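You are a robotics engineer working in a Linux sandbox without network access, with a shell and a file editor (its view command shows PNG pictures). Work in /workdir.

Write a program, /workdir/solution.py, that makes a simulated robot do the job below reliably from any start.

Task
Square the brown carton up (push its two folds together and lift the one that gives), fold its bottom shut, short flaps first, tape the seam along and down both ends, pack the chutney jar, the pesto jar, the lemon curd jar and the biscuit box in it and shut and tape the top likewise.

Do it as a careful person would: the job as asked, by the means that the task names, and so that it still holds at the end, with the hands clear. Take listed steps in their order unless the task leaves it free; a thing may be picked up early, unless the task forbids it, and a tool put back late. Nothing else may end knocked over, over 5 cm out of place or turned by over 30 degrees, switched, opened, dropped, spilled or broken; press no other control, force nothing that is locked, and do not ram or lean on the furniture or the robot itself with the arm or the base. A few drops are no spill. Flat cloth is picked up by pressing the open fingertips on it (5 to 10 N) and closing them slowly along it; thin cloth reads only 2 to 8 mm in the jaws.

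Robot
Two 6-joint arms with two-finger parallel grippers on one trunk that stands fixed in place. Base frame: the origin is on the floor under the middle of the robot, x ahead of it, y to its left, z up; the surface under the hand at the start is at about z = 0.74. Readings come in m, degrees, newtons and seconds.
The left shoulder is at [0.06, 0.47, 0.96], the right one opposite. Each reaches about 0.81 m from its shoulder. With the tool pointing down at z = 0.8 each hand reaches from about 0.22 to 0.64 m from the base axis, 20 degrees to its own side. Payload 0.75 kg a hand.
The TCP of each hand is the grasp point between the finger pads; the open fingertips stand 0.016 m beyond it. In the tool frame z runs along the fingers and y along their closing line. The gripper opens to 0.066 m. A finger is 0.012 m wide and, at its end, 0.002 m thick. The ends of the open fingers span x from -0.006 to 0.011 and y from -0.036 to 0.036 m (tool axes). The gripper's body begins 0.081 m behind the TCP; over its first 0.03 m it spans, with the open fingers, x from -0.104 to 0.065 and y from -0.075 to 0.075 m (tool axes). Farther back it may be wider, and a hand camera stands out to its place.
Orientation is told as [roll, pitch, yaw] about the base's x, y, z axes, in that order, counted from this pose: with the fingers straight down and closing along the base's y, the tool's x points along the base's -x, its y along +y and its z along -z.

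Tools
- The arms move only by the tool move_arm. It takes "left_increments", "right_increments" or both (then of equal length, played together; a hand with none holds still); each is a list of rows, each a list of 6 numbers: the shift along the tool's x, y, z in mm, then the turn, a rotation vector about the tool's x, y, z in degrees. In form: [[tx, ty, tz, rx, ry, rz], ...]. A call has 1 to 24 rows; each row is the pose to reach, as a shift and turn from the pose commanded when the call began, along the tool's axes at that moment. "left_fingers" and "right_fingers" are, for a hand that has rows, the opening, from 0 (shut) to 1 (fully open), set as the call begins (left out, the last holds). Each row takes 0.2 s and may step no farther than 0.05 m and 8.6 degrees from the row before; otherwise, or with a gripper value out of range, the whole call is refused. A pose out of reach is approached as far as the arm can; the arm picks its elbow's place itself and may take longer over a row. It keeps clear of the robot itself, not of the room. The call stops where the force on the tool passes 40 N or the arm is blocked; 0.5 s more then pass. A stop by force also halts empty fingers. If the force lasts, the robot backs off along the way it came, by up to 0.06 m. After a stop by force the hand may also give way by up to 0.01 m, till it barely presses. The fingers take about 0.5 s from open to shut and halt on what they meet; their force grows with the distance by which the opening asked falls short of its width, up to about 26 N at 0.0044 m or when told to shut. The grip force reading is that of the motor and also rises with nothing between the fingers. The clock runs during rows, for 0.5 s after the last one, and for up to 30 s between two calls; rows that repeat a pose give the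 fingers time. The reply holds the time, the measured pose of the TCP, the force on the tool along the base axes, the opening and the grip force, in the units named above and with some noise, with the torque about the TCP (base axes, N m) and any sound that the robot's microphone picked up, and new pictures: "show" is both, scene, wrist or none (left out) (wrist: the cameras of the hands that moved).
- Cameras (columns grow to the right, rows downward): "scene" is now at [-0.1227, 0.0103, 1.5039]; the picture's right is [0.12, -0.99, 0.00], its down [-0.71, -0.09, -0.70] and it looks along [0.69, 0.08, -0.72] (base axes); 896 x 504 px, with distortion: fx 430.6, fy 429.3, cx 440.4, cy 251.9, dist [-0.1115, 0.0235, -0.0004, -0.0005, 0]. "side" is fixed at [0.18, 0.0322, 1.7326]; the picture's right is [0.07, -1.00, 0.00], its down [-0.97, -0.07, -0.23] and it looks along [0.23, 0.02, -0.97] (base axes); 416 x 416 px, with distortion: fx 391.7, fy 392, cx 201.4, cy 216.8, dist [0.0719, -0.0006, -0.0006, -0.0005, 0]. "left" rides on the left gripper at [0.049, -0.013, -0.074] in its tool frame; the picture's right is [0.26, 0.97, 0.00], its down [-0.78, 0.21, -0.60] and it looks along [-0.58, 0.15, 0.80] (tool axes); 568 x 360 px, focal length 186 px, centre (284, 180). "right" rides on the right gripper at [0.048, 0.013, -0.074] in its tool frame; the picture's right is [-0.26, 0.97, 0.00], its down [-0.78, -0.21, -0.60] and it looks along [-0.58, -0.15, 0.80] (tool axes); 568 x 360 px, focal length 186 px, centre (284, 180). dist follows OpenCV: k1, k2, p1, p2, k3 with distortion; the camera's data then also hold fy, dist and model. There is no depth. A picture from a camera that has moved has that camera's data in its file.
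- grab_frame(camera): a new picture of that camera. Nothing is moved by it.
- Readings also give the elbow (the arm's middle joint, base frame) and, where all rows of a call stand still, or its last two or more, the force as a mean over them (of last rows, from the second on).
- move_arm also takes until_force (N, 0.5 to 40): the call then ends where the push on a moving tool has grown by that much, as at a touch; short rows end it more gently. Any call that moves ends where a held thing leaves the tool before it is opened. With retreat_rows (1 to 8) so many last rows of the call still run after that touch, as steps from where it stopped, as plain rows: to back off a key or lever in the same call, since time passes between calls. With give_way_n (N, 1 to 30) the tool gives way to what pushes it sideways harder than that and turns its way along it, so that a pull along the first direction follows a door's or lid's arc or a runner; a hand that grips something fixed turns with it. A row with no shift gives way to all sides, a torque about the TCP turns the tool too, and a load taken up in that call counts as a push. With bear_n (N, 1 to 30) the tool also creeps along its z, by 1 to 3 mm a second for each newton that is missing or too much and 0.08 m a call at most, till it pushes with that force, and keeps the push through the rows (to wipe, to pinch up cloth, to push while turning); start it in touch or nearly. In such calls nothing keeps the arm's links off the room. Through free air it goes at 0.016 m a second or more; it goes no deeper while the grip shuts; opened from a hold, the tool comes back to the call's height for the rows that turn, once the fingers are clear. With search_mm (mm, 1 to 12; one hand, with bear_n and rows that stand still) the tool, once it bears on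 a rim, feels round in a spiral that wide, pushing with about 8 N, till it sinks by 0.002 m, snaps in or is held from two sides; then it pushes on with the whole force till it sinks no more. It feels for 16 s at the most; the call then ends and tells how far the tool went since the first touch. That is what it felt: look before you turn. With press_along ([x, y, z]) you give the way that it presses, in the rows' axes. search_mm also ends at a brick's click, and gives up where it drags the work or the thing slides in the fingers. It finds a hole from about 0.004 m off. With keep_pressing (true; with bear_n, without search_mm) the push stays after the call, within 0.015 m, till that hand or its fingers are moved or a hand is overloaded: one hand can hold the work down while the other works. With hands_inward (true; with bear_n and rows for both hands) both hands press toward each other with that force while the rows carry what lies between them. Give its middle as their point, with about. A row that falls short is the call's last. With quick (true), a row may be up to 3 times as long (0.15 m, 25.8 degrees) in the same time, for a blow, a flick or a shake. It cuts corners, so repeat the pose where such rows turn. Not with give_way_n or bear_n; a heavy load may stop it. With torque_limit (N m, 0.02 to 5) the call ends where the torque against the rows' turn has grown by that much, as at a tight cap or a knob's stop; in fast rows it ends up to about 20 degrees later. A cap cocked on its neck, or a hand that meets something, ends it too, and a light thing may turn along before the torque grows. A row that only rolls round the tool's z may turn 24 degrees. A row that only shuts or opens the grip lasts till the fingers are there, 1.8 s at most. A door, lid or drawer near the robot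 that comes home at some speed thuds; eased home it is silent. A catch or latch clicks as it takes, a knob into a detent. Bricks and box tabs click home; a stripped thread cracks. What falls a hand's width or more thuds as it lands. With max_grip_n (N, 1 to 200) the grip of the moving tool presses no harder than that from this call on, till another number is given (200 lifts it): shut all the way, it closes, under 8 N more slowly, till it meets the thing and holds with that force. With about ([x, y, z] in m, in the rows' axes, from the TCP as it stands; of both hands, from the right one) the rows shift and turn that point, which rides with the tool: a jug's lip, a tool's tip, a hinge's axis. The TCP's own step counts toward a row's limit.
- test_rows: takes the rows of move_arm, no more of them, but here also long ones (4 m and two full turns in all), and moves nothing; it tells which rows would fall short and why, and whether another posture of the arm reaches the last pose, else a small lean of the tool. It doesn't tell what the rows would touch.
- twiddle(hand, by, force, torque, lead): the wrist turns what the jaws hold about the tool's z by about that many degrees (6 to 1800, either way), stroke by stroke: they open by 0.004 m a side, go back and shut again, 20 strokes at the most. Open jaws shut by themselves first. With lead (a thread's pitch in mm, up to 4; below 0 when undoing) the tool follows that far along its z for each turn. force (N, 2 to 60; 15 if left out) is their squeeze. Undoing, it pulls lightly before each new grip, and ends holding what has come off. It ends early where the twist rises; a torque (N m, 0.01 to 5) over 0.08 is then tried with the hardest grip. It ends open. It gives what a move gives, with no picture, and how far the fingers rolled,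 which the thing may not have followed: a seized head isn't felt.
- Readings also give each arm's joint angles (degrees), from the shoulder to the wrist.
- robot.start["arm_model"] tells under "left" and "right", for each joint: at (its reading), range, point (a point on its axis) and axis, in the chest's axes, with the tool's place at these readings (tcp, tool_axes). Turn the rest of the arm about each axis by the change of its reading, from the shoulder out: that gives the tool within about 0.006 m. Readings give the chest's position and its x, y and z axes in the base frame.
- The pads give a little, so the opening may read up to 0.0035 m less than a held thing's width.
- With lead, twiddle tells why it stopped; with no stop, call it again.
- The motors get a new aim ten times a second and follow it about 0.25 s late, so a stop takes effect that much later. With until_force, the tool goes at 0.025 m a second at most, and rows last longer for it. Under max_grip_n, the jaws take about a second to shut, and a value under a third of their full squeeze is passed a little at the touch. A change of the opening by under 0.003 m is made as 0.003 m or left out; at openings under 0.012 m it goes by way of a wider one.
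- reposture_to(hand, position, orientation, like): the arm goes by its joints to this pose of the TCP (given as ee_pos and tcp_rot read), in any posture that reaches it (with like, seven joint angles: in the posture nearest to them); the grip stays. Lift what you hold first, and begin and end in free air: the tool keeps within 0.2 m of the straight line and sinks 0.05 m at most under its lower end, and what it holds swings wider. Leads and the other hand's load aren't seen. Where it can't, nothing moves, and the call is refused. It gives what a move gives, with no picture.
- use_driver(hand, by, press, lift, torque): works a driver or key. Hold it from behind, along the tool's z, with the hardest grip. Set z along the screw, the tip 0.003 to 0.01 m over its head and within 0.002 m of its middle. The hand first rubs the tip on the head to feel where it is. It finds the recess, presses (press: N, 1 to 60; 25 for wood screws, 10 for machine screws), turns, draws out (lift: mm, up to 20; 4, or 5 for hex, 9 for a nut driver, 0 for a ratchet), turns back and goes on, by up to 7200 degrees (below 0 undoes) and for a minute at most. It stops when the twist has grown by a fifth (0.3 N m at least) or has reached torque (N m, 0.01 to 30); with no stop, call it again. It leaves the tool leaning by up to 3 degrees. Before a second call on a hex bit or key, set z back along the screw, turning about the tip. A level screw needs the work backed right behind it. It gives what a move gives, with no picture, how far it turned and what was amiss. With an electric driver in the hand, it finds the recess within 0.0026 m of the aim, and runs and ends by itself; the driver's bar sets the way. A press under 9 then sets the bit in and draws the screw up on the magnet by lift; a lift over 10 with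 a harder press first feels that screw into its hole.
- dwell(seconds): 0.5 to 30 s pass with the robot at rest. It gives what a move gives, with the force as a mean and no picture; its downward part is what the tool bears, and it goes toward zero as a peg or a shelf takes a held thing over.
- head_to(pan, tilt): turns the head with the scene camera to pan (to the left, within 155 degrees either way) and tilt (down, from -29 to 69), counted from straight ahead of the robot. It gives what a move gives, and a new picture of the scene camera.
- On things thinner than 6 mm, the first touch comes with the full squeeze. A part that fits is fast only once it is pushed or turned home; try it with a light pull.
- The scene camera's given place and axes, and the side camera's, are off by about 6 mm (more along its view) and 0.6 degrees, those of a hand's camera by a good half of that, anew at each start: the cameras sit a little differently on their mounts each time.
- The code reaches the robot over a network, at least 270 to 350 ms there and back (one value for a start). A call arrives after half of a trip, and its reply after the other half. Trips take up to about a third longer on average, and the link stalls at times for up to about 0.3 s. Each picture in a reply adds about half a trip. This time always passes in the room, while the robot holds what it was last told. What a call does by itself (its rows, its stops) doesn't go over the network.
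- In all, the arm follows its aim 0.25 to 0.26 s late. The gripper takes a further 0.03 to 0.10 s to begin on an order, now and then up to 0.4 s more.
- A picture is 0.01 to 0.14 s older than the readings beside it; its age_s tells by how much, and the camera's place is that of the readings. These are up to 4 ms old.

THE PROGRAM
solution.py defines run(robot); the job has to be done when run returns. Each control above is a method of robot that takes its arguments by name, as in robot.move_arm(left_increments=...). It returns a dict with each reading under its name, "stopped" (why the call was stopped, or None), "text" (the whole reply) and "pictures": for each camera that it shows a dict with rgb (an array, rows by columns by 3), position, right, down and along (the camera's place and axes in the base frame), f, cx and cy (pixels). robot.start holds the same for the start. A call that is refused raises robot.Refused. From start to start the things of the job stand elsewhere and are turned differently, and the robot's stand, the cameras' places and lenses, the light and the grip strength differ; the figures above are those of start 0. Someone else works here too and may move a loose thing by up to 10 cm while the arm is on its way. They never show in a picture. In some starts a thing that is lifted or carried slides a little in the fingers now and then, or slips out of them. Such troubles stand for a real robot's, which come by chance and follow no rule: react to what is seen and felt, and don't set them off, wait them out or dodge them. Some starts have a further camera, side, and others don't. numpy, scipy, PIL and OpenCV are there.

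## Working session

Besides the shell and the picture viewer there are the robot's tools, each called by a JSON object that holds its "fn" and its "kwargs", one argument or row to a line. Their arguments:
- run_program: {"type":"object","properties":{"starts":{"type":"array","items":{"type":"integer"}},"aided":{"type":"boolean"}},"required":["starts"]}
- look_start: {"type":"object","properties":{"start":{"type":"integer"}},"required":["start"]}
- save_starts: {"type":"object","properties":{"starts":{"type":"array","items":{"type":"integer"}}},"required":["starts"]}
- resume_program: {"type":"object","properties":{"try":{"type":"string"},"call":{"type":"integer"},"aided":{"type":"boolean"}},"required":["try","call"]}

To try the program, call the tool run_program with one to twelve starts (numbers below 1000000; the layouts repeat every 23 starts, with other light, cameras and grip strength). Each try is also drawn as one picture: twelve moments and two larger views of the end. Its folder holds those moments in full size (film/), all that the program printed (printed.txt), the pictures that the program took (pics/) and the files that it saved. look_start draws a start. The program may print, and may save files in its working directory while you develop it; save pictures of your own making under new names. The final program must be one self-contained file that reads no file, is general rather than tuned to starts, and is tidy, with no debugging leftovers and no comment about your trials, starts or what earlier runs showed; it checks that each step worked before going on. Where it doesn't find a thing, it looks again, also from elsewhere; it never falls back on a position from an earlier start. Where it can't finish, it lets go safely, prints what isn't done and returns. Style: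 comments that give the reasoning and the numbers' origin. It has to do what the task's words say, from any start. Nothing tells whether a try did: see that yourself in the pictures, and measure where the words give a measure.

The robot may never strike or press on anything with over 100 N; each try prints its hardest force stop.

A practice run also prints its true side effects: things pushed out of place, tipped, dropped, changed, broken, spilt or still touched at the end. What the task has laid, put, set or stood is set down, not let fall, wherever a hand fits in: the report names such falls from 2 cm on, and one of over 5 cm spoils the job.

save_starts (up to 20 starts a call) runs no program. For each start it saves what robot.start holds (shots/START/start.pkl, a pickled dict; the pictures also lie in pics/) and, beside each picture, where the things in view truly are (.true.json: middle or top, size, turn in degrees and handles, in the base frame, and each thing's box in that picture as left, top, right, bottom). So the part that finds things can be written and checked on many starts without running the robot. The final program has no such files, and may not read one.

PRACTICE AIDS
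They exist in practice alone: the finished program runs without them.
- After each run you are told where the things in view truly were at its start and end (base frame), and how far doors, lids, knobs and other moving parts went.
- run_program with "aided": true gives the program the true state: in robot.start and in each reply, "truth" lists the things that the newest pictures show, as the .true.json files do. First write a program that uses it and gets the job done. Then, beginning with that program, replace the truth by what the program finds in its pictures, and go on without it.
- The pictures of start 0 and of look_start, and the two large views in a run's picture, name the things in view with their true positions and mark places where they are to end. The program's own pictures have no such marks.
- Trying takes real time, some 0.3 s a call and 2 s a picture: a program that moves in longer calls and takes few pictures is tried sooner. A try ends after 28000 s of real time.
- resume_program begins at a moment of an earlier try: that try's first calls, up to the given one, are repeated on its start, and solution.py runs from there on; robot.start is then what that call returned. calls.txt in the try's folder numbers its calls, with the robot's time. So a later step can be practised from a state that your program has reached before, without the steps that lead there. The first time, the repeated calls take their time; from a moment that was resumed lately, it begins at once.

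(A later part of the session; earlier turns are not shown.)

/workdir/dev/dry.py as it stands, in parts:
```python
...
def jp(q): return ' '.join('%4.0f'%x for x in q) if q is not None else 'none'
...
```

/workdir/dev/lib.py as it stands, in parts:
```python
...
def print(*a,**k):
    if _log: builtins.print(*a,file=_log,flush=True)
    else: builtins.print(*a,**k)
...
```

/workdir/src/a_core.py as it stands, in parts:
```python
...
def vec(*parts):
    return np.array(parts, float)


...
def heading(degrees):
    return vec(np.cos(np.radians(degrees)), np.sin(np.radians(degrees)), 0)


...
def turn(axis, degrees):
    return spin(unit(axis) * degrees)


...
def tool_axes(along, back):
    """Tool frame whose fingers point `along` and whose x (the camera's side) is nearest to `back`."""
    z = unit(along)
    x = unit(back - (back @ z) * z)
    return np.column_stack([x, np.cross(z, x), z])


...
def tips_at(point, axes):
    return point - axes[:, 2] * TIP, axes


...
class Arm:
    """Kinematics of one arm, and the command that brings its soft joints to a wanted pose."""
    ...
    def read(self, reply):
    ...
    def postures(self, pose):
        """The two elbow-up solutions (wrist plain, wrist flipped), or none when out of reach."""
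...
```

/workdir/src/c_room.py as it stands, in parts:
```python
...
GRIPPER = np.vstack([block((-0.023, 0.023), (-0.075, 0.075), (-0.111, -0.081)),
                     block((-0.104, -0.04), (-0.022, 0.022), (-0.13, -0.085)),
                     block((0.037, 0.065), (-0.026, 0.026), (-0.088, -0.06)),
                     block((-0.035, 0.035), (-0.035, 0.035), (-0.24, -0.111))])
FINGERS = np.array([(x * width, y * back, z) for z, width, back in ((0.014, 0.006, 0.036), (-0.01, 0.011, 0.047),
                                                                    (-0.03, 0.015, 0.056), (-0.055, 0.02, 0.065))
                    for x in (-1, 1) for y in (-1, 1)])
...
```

```bash
cd /workdir && cat dev/hooks.py dev/dry.py dev/t1.py dev/r5.py dev/r2.py; cat mk.sh L
```

```text
# ======================= development hooks =======================
import builtins,pickle,os,glob,sys,traceback,time as _time
np.set_printoptions(precision=4, suppress=True, linewidth=200)
_log=open('log.txt','a') if os.path.exists('.link') else None
def log(*a):
    builtins.print(*a,file=_log,flush=True) if _log else builtins.print(*a)
A=vec
def ii(v,k=1): return '('+' '.join('%.0f'%(x*k) for x in v)+')'
def true_carton(T,top=False):
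    g=lambda n:T.get('brown carton '+n)
    c=T['brown carton']; new=c.get('at',0)
    fresh=lambda n:g(n) is not None and g(n).get('at',0)>=new-3
    w=[n for n in('left wall','back wall','right wall') if fresh(n)] or ['left wall']
    up=unit(A(*g(w[0])['axis'])); corner=g(w[0])['now']; corner=180-corner if w[0]=='back wall' else corner
    for n,sg in(('back bottom',1),('front top',1),('back top',-1),('front bottom',-1)):
        if fresh(n+' flap'): a=A(*g(n+' flap')['axis'])*sg; break
    else: a=heading(c['yaw'])
    a=unit(a-(a@up)*up); ax=np.column_stack([a,np.cross(up,a),up])
    ang=lambda e:[(g(n+' '+e+' flap') or {}).get('now',0) for n in('right','left','back','front')]
    C=Carton(np.zeros(3),ax,corner,ang('bottom'),ang('top')); C.centre=A(*c['centre'])-C.wall(LEFT)[0]
    if top or (top is None and up[2]<-.5):
        C=Carton(C.centre,ax*(-1,1,-1),180-corner,C.lower[[1,0,2,3]],C.upper[[1,0,2,3]])
    return C
def cstr(C): return '%s yaw %.0f tilt %.0f c%.0f u%s'%(ii(C.centre,1000),bearing(C.along),np.degrees(np.arccos(min(1,abs(C.up[2])))),C.corner,ii(C.upper))+(' l'+ii(C.lower) if np.abs(C.lower).max()>4 and np.abs(C.lower-90).max()>4 else '')
_Body=Body
class Body(_Body):
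    def __init__(s,robot):
        _Body.__init__(s,robot); s.n=0; s.T={}; s.time=0; s.note(robot.start)
    def note(s,r):
        for t in r.get('truth') or []: s.T[t['name']]=dict(t,at=s.n)
        s.time=r.get('time_s',s.time)
        if r.get('stopped'): log('STOPPED',s.n,r['stopped'][:110],where())
        ex=[l for l in r['text'].split('\n') if l and not l.startswith(('left_','right_','chest','head pan','time_s','taken','left joints allow','right joints allow','stops so far','stopped in'))]
        if ex: log('  [%d]'%s.n,' | '.join(ex)[:200])
    def call(s,name,**k):
        r=_Body.call(s,name,**k); s.n+=1; s.note(r)
        if name=='move_arm': _trace.write('%d %s %s\n'%(s.n,where(),' '.join('%s%s lag%s F%s g%.1f q5 %.0f'%(a.name[0],ii(a.pose[0]+a.pose[1]@a.nose,1000),ii(a.lag,1000),ii(a.force),a.gap*1000,a.joints[4]) for a in s.arms if a.name+'_increments' in k))); _trace.flush()
        return r
_trace=open('trace.txt' if _log else os.devnull,'a')
def where():
    f=sys._getframe(2)
    while f and f.f_code.co_name in('call','send','move','place','settle','grip','travel','feel','note','locate','look','fit','reposture','peek'): f=f.f_back
    return '%s:%d'%(f.f_code.co_name,f.f_lineno) if f else ''
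_Eyes=Eyes
class Eyes(_Eyes):
    def look(s,camera='scene'):
        v=_Eyes.look(s,camera); v.n=s.body.n; return v
    def fit(s,carton,doubt,views,*a,**k):
        before=pickle.dumps((carton.__dict__,doubt,[(v.n,v.camera,v.joints) for v in views],s.errors,a,k))
        r=_Eyes.fit(s,carton,doubt,views,*a,**k); s.shares=r[1]; s.fits=getattr(s,'fits',0)+1
        with open('fits.pkl' if _log else os.devnull,'ab') as f: pickle.dump((s.body.n,before,s.body.T),f)
        return r
_Job=Job
class Job(_Job):
    def __init__(s,robot):
        _Job.__init__(s,robot); s.hist={}
    def locate(s,*a,**k):
        s.eyes.fits=0
        try: C=_Job.locate(s,*a,**k)
        except Failed: s.compare(None); raise
        s.compare(C); return C
    def compare(s,C):
        b=s.body; o='#%d %s sh%s%s'%(b.n,where(),ii(s.eyes.shares,100),' x%d'%s.eyes.fits if s.eyes.fits>1 else '')
        if 'brown carton' in b.T:
            t=true_carton(b.T,None); o+=' T '+cstr(t)
            if C: o+=' | d%s r%s c%.0f u%s'%(ii(C.centre-t.centre,1000),ii(rotvec(C.axes@t.axes.T)),C.corner-t.corner,ii(C.upper-t.upper))
        elif C: o+=' E '+cstr(C)
        log(o)
    def peek(s,tag=''):
        """the truth alone"""
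        b=s.body
        if b.T: b.call('grab_frame',camera='scene')
        if 'brown carton' in b.T: log('#%d %s %s T %s'%(b.n,where(),tag,cstr(true_carton(b.T,None))))
    def mark(s,tag):
        b=s.body; own={k:(v.__dict__ if isinstance(v,_Carton) else v) for k,v in s.__dict__.items() if k not in('body','eyes','hist')}
        s.hist[tag]=pickle.dumps(dict(n=b.n,T=b.T,own=own,errors=s.eyes.errors,left=b.left.__dict__,right=b.right.__dict__))
        if _log: pickle.dump(s.hist,open('hist.pkl','wb'))
        log('== %s call %d t %.0f'%(tag,b.n,b.time))
    def restore(s,run,tag):
        b=s.body; s.hist=pickle.load(open(glob.glob('/workdir/runs/%s/hist.pkl'%run)[0],'rb')); st=pickle.loads(s.hist[tag])
        b.n=st['n']; b.T=st['T']; s.eyes.errors=st['errors']; s.__dict__.update(st['own'])
        if s.carton: s.carton=Carton(*[s.carton[k] for k in('centre','axes','corner','upper','lower')])
        for a in b.arms: a.__dict__.update(st[a.name])
_Carton=Carton
def dev(robot,steps,resume=None):
    """resume=(run, name of the step to begin with)"""
    job=Job(robot); names=[s.__name__ for s in steps]; names=[n+"'"*names[:i].count(n) for i,n in enumerate(names)]
    if resume: job.restore(*resume)
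    try:
        for name,step in list(zip(names,steps))[names.index(resume[1]) if resume else 0:]:
            job.mark(name); step(job)
        job.mark('end'); job.peek('end')
    except Exception as e:
        log('FAILED',job.body.n,repr(e),*['%s:%d'%(f.name,f.lineno) for f in traceback.extract_tb(e.__traceback__)[1:]]); job.peek('failed')
    job.body.call('head_to',pan=150,tilt=-25)
    return job
"""dry.py LAYOUT step,step,... : play steps offline with perfect tracking and perfect guesses"""
import glob,os,sys
for f in sorted(glob.glob('/workdir/src/*.py')): exec(compile(open(f).read(),f,'exec'))
exec(open('/workdir/dev/hooks.py').read())
from scipy.spatial import cKDTree
np.set_printoptions(precision=3,suppress=True,linewidth=200)
def jp(q): return ' '.join('%4.0f'%x for x in q) if q is not None else 'none'
def _box(x,y,z,d=.012):
    g=[np.linspace(a,b,int(abs(b-a)/d)+2) for a,b in(x,y,z)]; P=np.stack(np.meshgrid(*g,indexing='ij'),-1).reshape(-1,3)
    return P[np.any([np.isclose(P[:,i],e) for i,r in enumerate((x,y,z)) for e in r],0)]
def handpts(arm): return np.vstack([_box((-.023,.023),(-.075,.075),(-.111,-.081)),_box((-.104,-.04),(-.022,.022),(-.13,-.085)),_box((.037,.065),(.013*arm.sign-.013,.013*arm.sign+.013),(-.088,-.06)),_box((-.035,.035),(-.035,.035),(-.22,-.111))])
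def fingerpts(g):
    P=[]
    for z in np.linspace(.016,-.081,12):
        t=(.016-z)/.075; w=.002+.03*min(t*1.2,1); x=.006+.014*min(t,1)
        P+=[(i,sg*(g/2+j),z) for sg in(1,-1) for i in(-x,0,x) for j in np.linspace(0,w,4)]
    return np.array(P)
def gunpts():
    P=[(e,n,z) for e in np.linspace(-.153,-.033,12) for n in(-.03,-.006) for z in(-.012,.012)]
    P+=[(.04+.051*np.cos(t),.0115+.051*np.sin(t),z) for t in np.linspace(0,6.28,24) for z in(-.025,0,.025)]
    return (np.array(P)-(.141,-.0505,0))@GUN_AXES.T+ROLLER
def boxd(P,B):
    m,ax,h=B; d=np.abs(np.einsum('bij,nbj->nbi',ax,P[:,None]-m))-h
    return (np.linalg.norm(np.maximum(d,0),axis=2)+np.minimum(d.max(2),0)).min()
VERBOSE=False
class FakeBody(_Body):
    def __init__(s,job):
        s.job=job; s.left,s.right=s.arms=Arm('left'),Arm('right'); s.T={}; s.heard=[]; s.n=0; s.time=0; s.tr={a:[] for a in s.arms}; s.open={a:.066 for a in s.arms}; s.HP={a:handpts(a) for a in s.arms}
        for a in s.arms:
            a.joints=a.told_joints=PARKED; a.told=a.pose=a.chain(a.joints)[2]; a.gap=.0035; a.force=np.zeros(3); a.take_stock()
            def aim(pose,fade=True,a=a,f=Arm.aim):
                q0=a.goal_joints; r=f(a,pose,fade); s.tr[a].append((a.goal_joints,np.abs(a.goal_joints-q0).max())); return r
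            a.aim=aim
    def reposture(s,a,q): a.joints=a.told_joints=q; a.told=a.pose=a.chain(q)[2]; a.take_stock()
    def send(s,rows,fingers=None,**o):
        for a,f in (fingers or {}).items(): s.open[a]=.066*f; a.gap=.022 if 'gun' in where() else getattr(s,'width',.0035) if f==0 else .066*f
        n=max(len(s.tr[a]) for a in s.arms); cl={a:{} for a in s.arms}; hh=9; s.time+=n*.2+1; s.n+=1; j=s.job; ob=j.obstacles(); B=j.carton.boards()
        for i in range(n):
            PP=[]
            for a in s.arms:
                p,R=a.chain(s.tr[a][min(i,len(s.tr[a])-1)][0] if s.tr[a] else a.goal_joints)[2]
                P=p+s.HP[a]@R.T; gun=a.nose[0]>.05
                if gun: P=np.vstack([P,p+gunpts()@R.T])
                PP.append(np.vstack([P,p+fingerpts(s.open[a])@R.T]))
                if s.tr[a]:
                    for k,v in dict(box=boxd(P[::2],B),plat=np.maximum(P[:,0]-.2,P[:,2]-.825).min(),obst=distance(P[::2],ob),table=P[:,2].min()-.74).items(): cl[a][k]=min(v,cl[a].get(k,9))
            hh=min(hh,cKDTree(PP[0]).query(PP[1])[0].min())
        for a in rows:
            a.pose=a.goal; a.joints=a.told_joints=a.goal_joints; a.sent=rows[a][-1]; t=s.tr[a]; s.tr[a]=[]
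            if not t: continue
            w=min(room(q) for q,_ in t),min(abs(q[4]) for q,_ in t),max(d for _,d in t),min(np.hypot(*(a.chain(q)[1]-a.shoulder)[:2]) for q,_ in t)
            bad=w[0]<6 or w[1]<20 or w[2]>17 or w[3]<.135 or hh<.012 or min(cl[a].values())<.008
            if (bad or VERBOSE) and len(t)>1: print(where(),a.name[0],jp(a.joints),ii(a.tips,1000),'room %.0f q5 %.0f step %.0f rad %.2f'%w,'hh %.3f'%hh if hh<.03 else '',*['%s %.3f'%kv for kv in cl[a].items() if kv[1]<.02])
    def call(s,*a,**k): return dict(text='',stopped=None)
    def feel(s,ways,reach,*a,**k): s.move({a:a.shifted(w*reach*.4) for a,w in ways.items()}); return list(ways)
class FakeJob(_Job):
    def __init__(s,layout):
        s.body=FakeBody(s); s.eyes=type('E',(),dict(look=lambda *a:None))(); globals()['find_gun']=lambda *a:s.gun
        s.edge,s.tray,s.gun,fl,s.sq=pickle.load(open('/workdir/v/layouts.pkl','rb'))[layout]; s.carton=lying(*fl)
    def locate(s,doubt,*hands,guess=None,**k): s.carton=guess or s.carton; return s.carton
    def survey(s): pass
    def seek_gun(s): pass
    def peek(s,*a): pass
    def mark(s,*a): pass
def play(job,*steps):
    for st in steps:
        try: st(job); print('== %s done t %.0f'%(st.__name__,job.body.time))
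        except Failed as e: print('FAILED',e,*['%s:%d'%(f.name,f.lineno) for f in traceback.extract_tb(e.__traceback__)[1:]]); return
exec(open('/workdir/dev/dry.py').read())
for l in map(int,sys.argv[2:]):
    print('######',l); j=FakeJob(l); w=sys.argv[1]
    if 'q' in w: play(j,open_tube,square_up)
    j.carton=standing(j.free_place(0.08, 0.355, -0.07, 0.03),ALONG)
    if 'b' in w: play(j,loosen_short_flaps,fold_flaps,tape_seam)
    j.carton=j.carton.but(upper=90)
    if 'f' in w: play(j,turn_over,spread_flaps)
    j.carton=standing(j.free_place(0.06, 0.34, -0.055, 0.015),ALONG,True).but(upper=-26)
    if 'p' in w: play(j,pack)
    if 't' in w: play(j,fold_flaps,tape_seam)
def within_reach(arm,pose,span=.592):
    p,ax=pose; out=unit(flat(p-arm.shoulder))
    for t in range(46):
        Rr=turn(np.cross(out,Z),t)@ax
        if np.linalg.norm(p-Rr[:,2]*HAND-arm.shoulder)<=span: break
    return p,Rr
SLOTS={'b':(22,-33,1,-1,-9),0:(-59,-15,-37,12,-7),1:(-21,34,-95,21,-1),2:(59,33,-93,15,9)}
HT={'j':.069,'b':.06}; WD={'j':.052,'b':.045}
def slot(M,a,kind,x,up=0):
    W=turn(Z,bearing(a)); Ri=W@turn(Z,x[2])@turn(X,x[4])
    o=flat(M)+W@A(x[0],x[1],0)/1000+Z*(.748+up+WD[kind]/2*abs(np.sin(np.radians(x[4]))))
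    return tips_at(o+Ri@Z*(HT[kind]-.018),Ri@leaning(-X,x[3]))
def item(b,n):
    t=b.T[n]; log('    ',n,t['centre'],t['yaw'],t['tilt'],'old' if t['at']<b.n-1 else '')
def run(robot):
    b=Body(robot,resume=("093",394)); L,R=b.arms
    M,a,s=frame(b,'top'); log(list(b.T))
    names=[n for k in('biscuit','lemon','pesto','chutney') for n in b.T if k in n and 'size' in b.T[n]]
    spare=flat(A(*b.T[names[1]]['centre'])); j=0
    b.grip({L:1})
    for n in names:
        t=b.T[n]; kind='b' if 'biscuit' in n else 'j'; x=SLOTS['b' if kind=='b' else j]; j+=kind=='j'
        g=flat(A(*t['centre']))+Z*(.744+HT[kind]-.018); out=unit(flat(g-L.shoulder))
        if kind=='b': out=heading(bearing(out)+wrap(t['yaw']+90-bearing(out),180))
        want=tips_at(g,leaning(out,x[3])); tilt=x[3]
        def ok(p): return np.linalg.norm(p[0]+Z*.03-p[1][:,2]*HAND-L.shoulder)<.596
        while not ok(tips_at(g,leaning(out,tilt))): tilt+=1
        P=tips_at(g,leaning(out,tilt)); log(n,'tilt',tilt,x[3])
        b.travel({L:L.postures(within_reach(L,(P[0]-P[1][:,2]*.05+Z*.09,P[1])))[0]},fingers={L:1}); b.grab('left')
        b.place({L:(P[0]-P[1][:,2]*.045,P[1])}); b.grab('left')
        b.move({L:P},step=.012); b.grab('left'); b.grip({L:0},max_grip_n=12 if kind=='b' else 200); b.st('grip',[L]); b.grab('left'); item(b,n)
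        if tilt>x[3]+6:
            g=spare+Z*g[2]; out=unit(flat(g-L.shoulder))
            b.move({L:[L.shifted(Z*.02),tips_at(g+Z*.02,leaning(out,tilt))]},step=.02); b.move({L:tips_at(g,leaning(out,tilt))},step=.008)
            b.grip({L:1}); b.place({L:tips_at(g,leaning(out,x[3]))},swing=4); b.grip({L:0}); b.st('regrip',[L]); b.grab('left'); item(b,n)
        b.move({L:[within_reach(L,L.shifted(Z*.04)),within_reach(L,L.shifted(Z*.1-out*.03))]},step=.015); b.st('lifted',[L])
        S=slot(M,a,kind,x); near=unit(flat(L.shoulder-M))
        b.move({L:[within_reach(L,(flat(M)+near*.22+Z*1.0,L.goal[1])),within_reach(L,(flat(M)+near*.08+Z*1.0,S[1]))]},step=.02)
        b.move({L:within_reach(L,(flat(M*.3+S[0]*.7)+Z*.95,S[1]))},step=.015)
        b.place({L:within_reach(L,slot(M,a,kind,x,.085),.598)},step=.012); b.st('over',[L]); b.grab('left'); item(b,n); b.ang()
        b.move({L:slot(M,a,kind,x,.012)},step=.01); b.st('low',[L]); b.grab('left'); item(b,n)
        b.feel({L:-Z},.024,lag=.003,step=.004); b.st('down',[L]); b.ang(); item(b,n)
        b.grip({L:min(1,(WD[kind]+.009)/.066)}); b.grab('left'); item(b,n)
        b.move({L:[L.shifted(Z*.02-L.goal[1][:,2]*.02),within_reach(L,(flat(M*.5+S[0]*.5)+Z*.94,S[1])),within_reach(L,(flat(M)+near*.08+Z*.97,S[1]))]},step=.012); b.grab('left'); b.ang('out'); item(b,n)
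        if robot: M,a,s=frame(b,'top')
    b.travel({L:PARKED}); b.grab('side'); b.ang('packed')
    for n in names: item(b,n)
def run(robot):
    b=Body(robot,resume=("091",318)); L,R=b.arms
    def sq(ah,f): s=np.cross(Z,heading(ah)); return {L:s*f,R:-s*f}
    def old(M,ah,z,gap=0):
        a=heading(ah); s=np.cross(Z,a)
        return {R:tips_at(M+s*(.0785+gap)+Z*z,leaning(-s,76)),L:tips_at(M-s*(.0785+gap)+Z*z,leaning(s,76))}
    M=A(.36,-.07,0)
    b.move(old(M,160,.888),step=.01,swing=4,push=sq(160,7)); b.move(old(M,160,.868),step=.01); b.move(old(M,160,.87,.02),push=sq(160,0)); b.ang('moved')
    M,a,s=frame(b); M=flat(M); a0=bearing(a)
    def hands(M,ah,th,z,lean,gap=0):
        a=heading(ah); s=np.cross(Z,a)
        return {R:tips_at(M+s*(.0785+gap)+Z*z,tool_axes(-s,turn(s,th)@a)),
                L:tips_at(M-s*(.0785+gap)+Z*z,leaning(s,lean))}
    b.move(hands(M,a0,0,.89,50,.02),fingers={R:.7}); b.mark('before')
    b.place(hands(M,a0,0,.832,50,.015)); b.ang('outside')
    b.move(hands(M,a0,0,.832,50,0),step=.006); b.move({},push=sq(a0,7),rest=2); b.st('squeeze'); b.ang()
    M1=A(.38,-.07,0)
    b.move(hands(M,a0,0,.86,52),step=.01); b.st('lift'); b.ang()
    b.move(hands(M1,170,0,.905,58),step=.01,swing=4,push=sq(170,7)); b.st('out'); b.ang()
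    for t in (45,90,135,180):
        b.move(hands(M1,170,t,.905,58),step=.01,swing=6); b.st(t); b.ang()
    b.move(hands(M1,170,180,.845,50),step=.01,swing=4); b.st('over'); b.ang()
    b.move(hands(M1,170,180,.826,50),step=.006); b.st('down'); b.ang()
    b.move(hands(M1,170,180,.828,50,.02),push=sq(170,0),step=.008); b.ang('free')
    b.move(hands(M1,170,180,.96,50,.04)); b.ang('up')
#!/bin/bash
cd /workdir; cat src/*.py dev/hooks.py "$@" > solution.py; python3 -m py_compile solution.py
#!/bin/bash
# L [run-prefix] [grep pattern]
r=${1:-$(ls /workdir/runs | sort | tail -1 | cut -c1-3)}
for d in /workdir/runs/$r*/; do echo "---- $(basename $d)"; grep -E -- "${2:-.}" $d/log.txt | tail -${N:-200} | cut -c1-${W:-190}; done; date +%H:%M
```

```bash
cd /workdir && ls dev old && cat old/gun0.py | head -80
```

```text
dev:
an1.py
an10.py
an11.py
an12.py
an13.py
an14.py
an15.py
an16.py
an17.py
an18.py
an19.py
an2.py
an20.py
an21.py
an22.py
an23.py
an3.py
an4.py
an5.py
an6.py
an7.py
an8.py
an9.py
cal.py
cam.py
dry.py
e1.py
e10.py
e11.py
e12.py
e13.py
e14.py
e15.py
e2.py
e3.py
e4.py
e5.py
e6.py
e7.py
e8.py
e9.py
fit.py
gun0.py
hooks.py
lay.py
lib.py
mont.py
p1.py
p1r.py
p2.py
p3.py
p4.py
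pack.py
plan.py
q1.py
q2.py
q3.py
q4.py
q5.py
q6.py
q7.py
q8.py
q9.py
r1.py
r2.py
r3.py
r4.py
r5.py
r6.py
r7.py
r8.py
s1.py
t.py
t1.py
t2.py
vis.py
x.py
zone.py

old:
c_square.py
d_flaps.py
dry_ctx4.py
gun0.py
hooks_ctx4.py
src_ctx4
al=np.radians(47)
eT=A(np.cos(al),0,np.sin(al)); nT=A(0,-1,0); G=np.column_stack([eT,nT,np.cross(eT,nT)])
ROLLER=G@A(.194,-.0325,.013)
def gunpose(P,T,phi):
    zg=np.cross(Z,T); e=-(T*np.cos(np.radians(phi))+Z*np.sin(np.radians(phi))); R=np.column_stack([e,np.cross(zg,e),zg])@G.T
    return P-R@ROLLER,R
def gun(b,cam='side'):
    b.grab(cam); t=b.T.get('red tape gun'); R=b.right
    d=R.pose[1].T@(A(*t['centre'])-A(*t['handles'][0]))
    log('   gun',t['centre'],t['yaw'],t['tilt'],t['foot_top_z'],'ang %.1f'%np.degrees(np.arctan2(d[2],d[0])),'c in tool',(R.pose[1].T@(t['centre']-R.pose[0])).round(3),'old' if t['at']<b.n else '',{k:v for k,v in t.items() if k not in('name','centre','yaw','tilt','foot_top_z','handles','at','size','box')})
def gunat(b,cam='scene',tag=''):
    """true roller place (from the truth's centre and handle) against the reading's."""
    b.grab(cam); t=b.T.get('red tape gun'); R=b.right; p,Rm=R.pose
    c=A(*t['centre']); h=A(*t['handles'][0]); Gm=Rm@G
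    # the handle point lies at (-93,-18,0) from the centre
    d0=Gm@unit(A(.093,.018,0)); d=unit(c-h); ax=np.cross(d0,d); Gt=turn(ax,np.degrees(np.arcsin(np.linalg.norm(ax))))@Gm
    r=c+Gt@A(.141,-.0505,0); r0=p+Rm@ROLLER
    log('   gun',tag,'#%d'%b.n,'roller',r.round(3),'minus read',((r-r0)*1000).round(0),'lag',((R.goal[0]+R.goal[1]@ROLLER-r0)*1000).round(0),'F',R.force.round(0),'yaw',t['yaw'],t['tilt'],'old' if t['at']<b.n else '',{k:v for k,v in t.items() if k not in('name','centre','yaw','tilt','foot_top_z','handles','at','size','box')},[n for n in b.T if 'tape' in n and 'gun' not in n])
    b.mark(); return r-r0
```

```bash
cd /workdir && cat > dev/t3.py <<'E'
exec(open('/workdir/dev/dry.py').read())
R=Arm('right');L=Arm('left')
for M,yaw,z in (((.355,-.07),160,.843),((.38,-.07),170,.912),((.385,-.04),160,.843),((.355,-.1),150,.843)):
  for roll in (0,45,90,135,180):
    a,s=heading(yaw),heading(yaw+90); back=turn(s,roll-45)@a
    P=tips_at(vec(*M,z)+s*.0785,tool_axes(-s-back*back[2]*.17,back))
    pts=P[0]+np.vstack([GRIPPER,FINGERS])@P[1].T
    print(M,yaw,roll,jp(R.postures(P)[0]),'|',jp(R.postures(P)[1]),'back',back.round(2),'plat %.3f'%np.maximum(pts[:,0]-.2,pts[:,2]-.82).min(),'low %.3f'%(pts[:,2].min()-.74))
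E
python3 dev/t3.py; grep -n "right_joint" runs/092_start0/calls.txt | head -3; ls runs/092_start0; grep -E "squeeze|lift|out|^ *(45|90|135|180)" runs/092_start0/log.txt | cut -c1-220 | head -20
```

```text
(0.355, -0.07) 160 0   36   38  144  151   87  -46 |   36   38  144  -29  -87  134 back [-0.66  0.24  0.71] plat 0.011 low 0.023
(0.355, -0.07) 160 45   32   42  141  142   92  -92 |   32   42  141  -38  -92   88 back [-0.94  0.34  0.  ] plat 0.008 low 0.028
(0.355, -0.07) 160 90   29   38  140  134   84 -133 |   29   38  140  -46  -84   47 back [-0.66  0.24 -0.71] plat 0.029 low 0.042
(0.355, -0.07) 160 135   33   33  143  142   78 -178 |   33   33  143  -38  -78    2 back [ 0.  0. -1.] plat 0.019 low 0.052
(0.355, -0.07) 160 180   36   38  144  151   87  134 |   36   38  144  -29  -87  -46 back [ 0.66 -0.24 -0.71] plat 0.011 low 0.042
(0.38, -0.07) 170 0   25   23  137  126   73  -29 |   25   23  137  -54  -73  151 back [-0.7   0.12  0.71] plat 0.066 low 0.092
(0.38, -0.07) 170 45   22   28  133  121   80  -74 |   22   28  133  -59  -80  106 back [-0.98  0.17  0.  ] plat 0.084 low 0.097
(0.38, -0.07) 170 90   21   26  130  112   75 -112 |   21   26  130  -68  -75   68 back [-0.7   0.12 -0.71] plat 0.093 low 0.111
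(0.38, -0.07) 170 135   23   21  134  116   68 -157 |   23   21  134  -64  -68   23 back [ 0. -0. -1.] plat 0.086 low 0.121
(0.38, -0.07) 170 180   25   23  137  126   73  151 |   25   23  137  -54  -73  -29 back [ 0.7  -0.12 -0.71] plat 0.066 low 0.111
(0.385, -0.04) 160 0   38   38  136  152   80  -42 |   38   38  136  -28  -80  138 back [-0.66  0.24  0.71] plat 0.028 low 0.023
(0.385, -0.04) 160 45   34   42  133  144   86  -87 |   34   42  133  -36  -86   93 back [-0.94  0.34  0.  ] plat 0.038 low 0.028
(0.385, -0.04) 160 90   32   39  132  136   78 -128 |   32   39  132  -44  -78   52 back [-0.66  0.24 -0.71] plat 0.045 low 0.042
(0.385, -0.04) 160 135   35   34  135  143   72 -174 |   35   34  135  -37  -72    6 back [ 0.  0. -1.] plat 0.037 low 0.052
(0.385, -0.04) 160 180   38   38  136  152   80  138 |   38   38  136  -28  -80  -42 back [ 0.66 -0.24 -0.71] plat 0.028 low 0.042
(0.355, -0.1) 150 0   43   39  151  168   95  -47 |   43   39  151  -12  -95  133 back [-0.61  0.35  0.71] plat -0.008 low 0.023
(0.355, -0.1) 150 45   38   44  148  157  101  -95 |   38   44  148  -23 -101   85 back [-0.87  0.5   0.  ] plat -0.012 low 0.028
(0.355, -0.1) 150 90   33   38  149  148   91 -138 |   33   38  149  -32  -91   42 back [-0.61  0.35 -0.71] plat 0.005 low 0.042
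(0.355, -0.1) 150 135   38   33  151  158   85  178 |   38   33  151  -22  -85   -2 back [-0. -0. -1.] plat 0.013 low 0.052
(0.355, -0.1) 150 180   43   39  151  168   95  133 |   43   39  151  -12  -95  -47 back [ 0.61 -0.35 -0.71] plat -0.008 low 0.042
calls.txt
film
film.png
hist.pkl
log.txt
pics
printed.txt
solution.py
outside #326 baB=90 frB=89 leB=90 lw=88 riB=90 | c [0.388, 0.004, 0.866] 163.0 90 
squeeze #328 l tip[0.39  0.006 0.833] lag[-5.  1. -1.] F[-1. 10.  1.] g0.0000 r tip[ 0.34  -0.142  0.828] lag[ 1. -1.  4.] F[-6. -9. -3.] g0.0462
lift #330 l tip[0.389 0.005 0.861] lag[-3.  1. -1.] F[11. -1. -4.] g0.0000 r tip[ 0.336 -0.142  0.856] lag[ 4. -2.  4.] F[ 0. -5. -9.] g0.0462
out #332 l tip[0.397 0.009 0.904] lag[-3. -2.  1.] F[11.  0. -3.] g0.0000 r tip[ 0.365 -0.146  0.9  ] lag[ 1. -1.  5.] F[-3. -8. -7.] g0.0462
45 #334 l tip[0.398 0.01  0.905] lag[-4. -2. -0.] F[ 9.  2. -4.] g0.0000 r tip[ 0.367 -0.147  0.902] lag[-1. -0.  3.] F[-2. -7. -7.] g0.0462
90 #336 l tip[0.397 0.009 0.906] lag[-3. -2. -1.] F[ 7.  5. -4.] g0.0000 r tip[ 0.369 -0.148  0.903] lag[-3.  1.  2.] F[ -3. -10.  -5.] g0.0460
135 #338 l tip[0.394 0.007 0.906] lag[ 0.  0. -1.] F[ 6.  3. -3.] g0.0000 r tip[ 0.371 -0.148  0.904] lag[-4.  0.  1.] F[ 0. -5. -4.] g0.0460
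180 #340 l tip[0.393 0.007 0.907] lag[ 0.  1. -2.] F[ 6.  1. -3.] g0.0000 r tip[ 0.369 -0.145  0.905] lag[-3. -2.  0.] F[-1. -5. -5.] g0.0462
```

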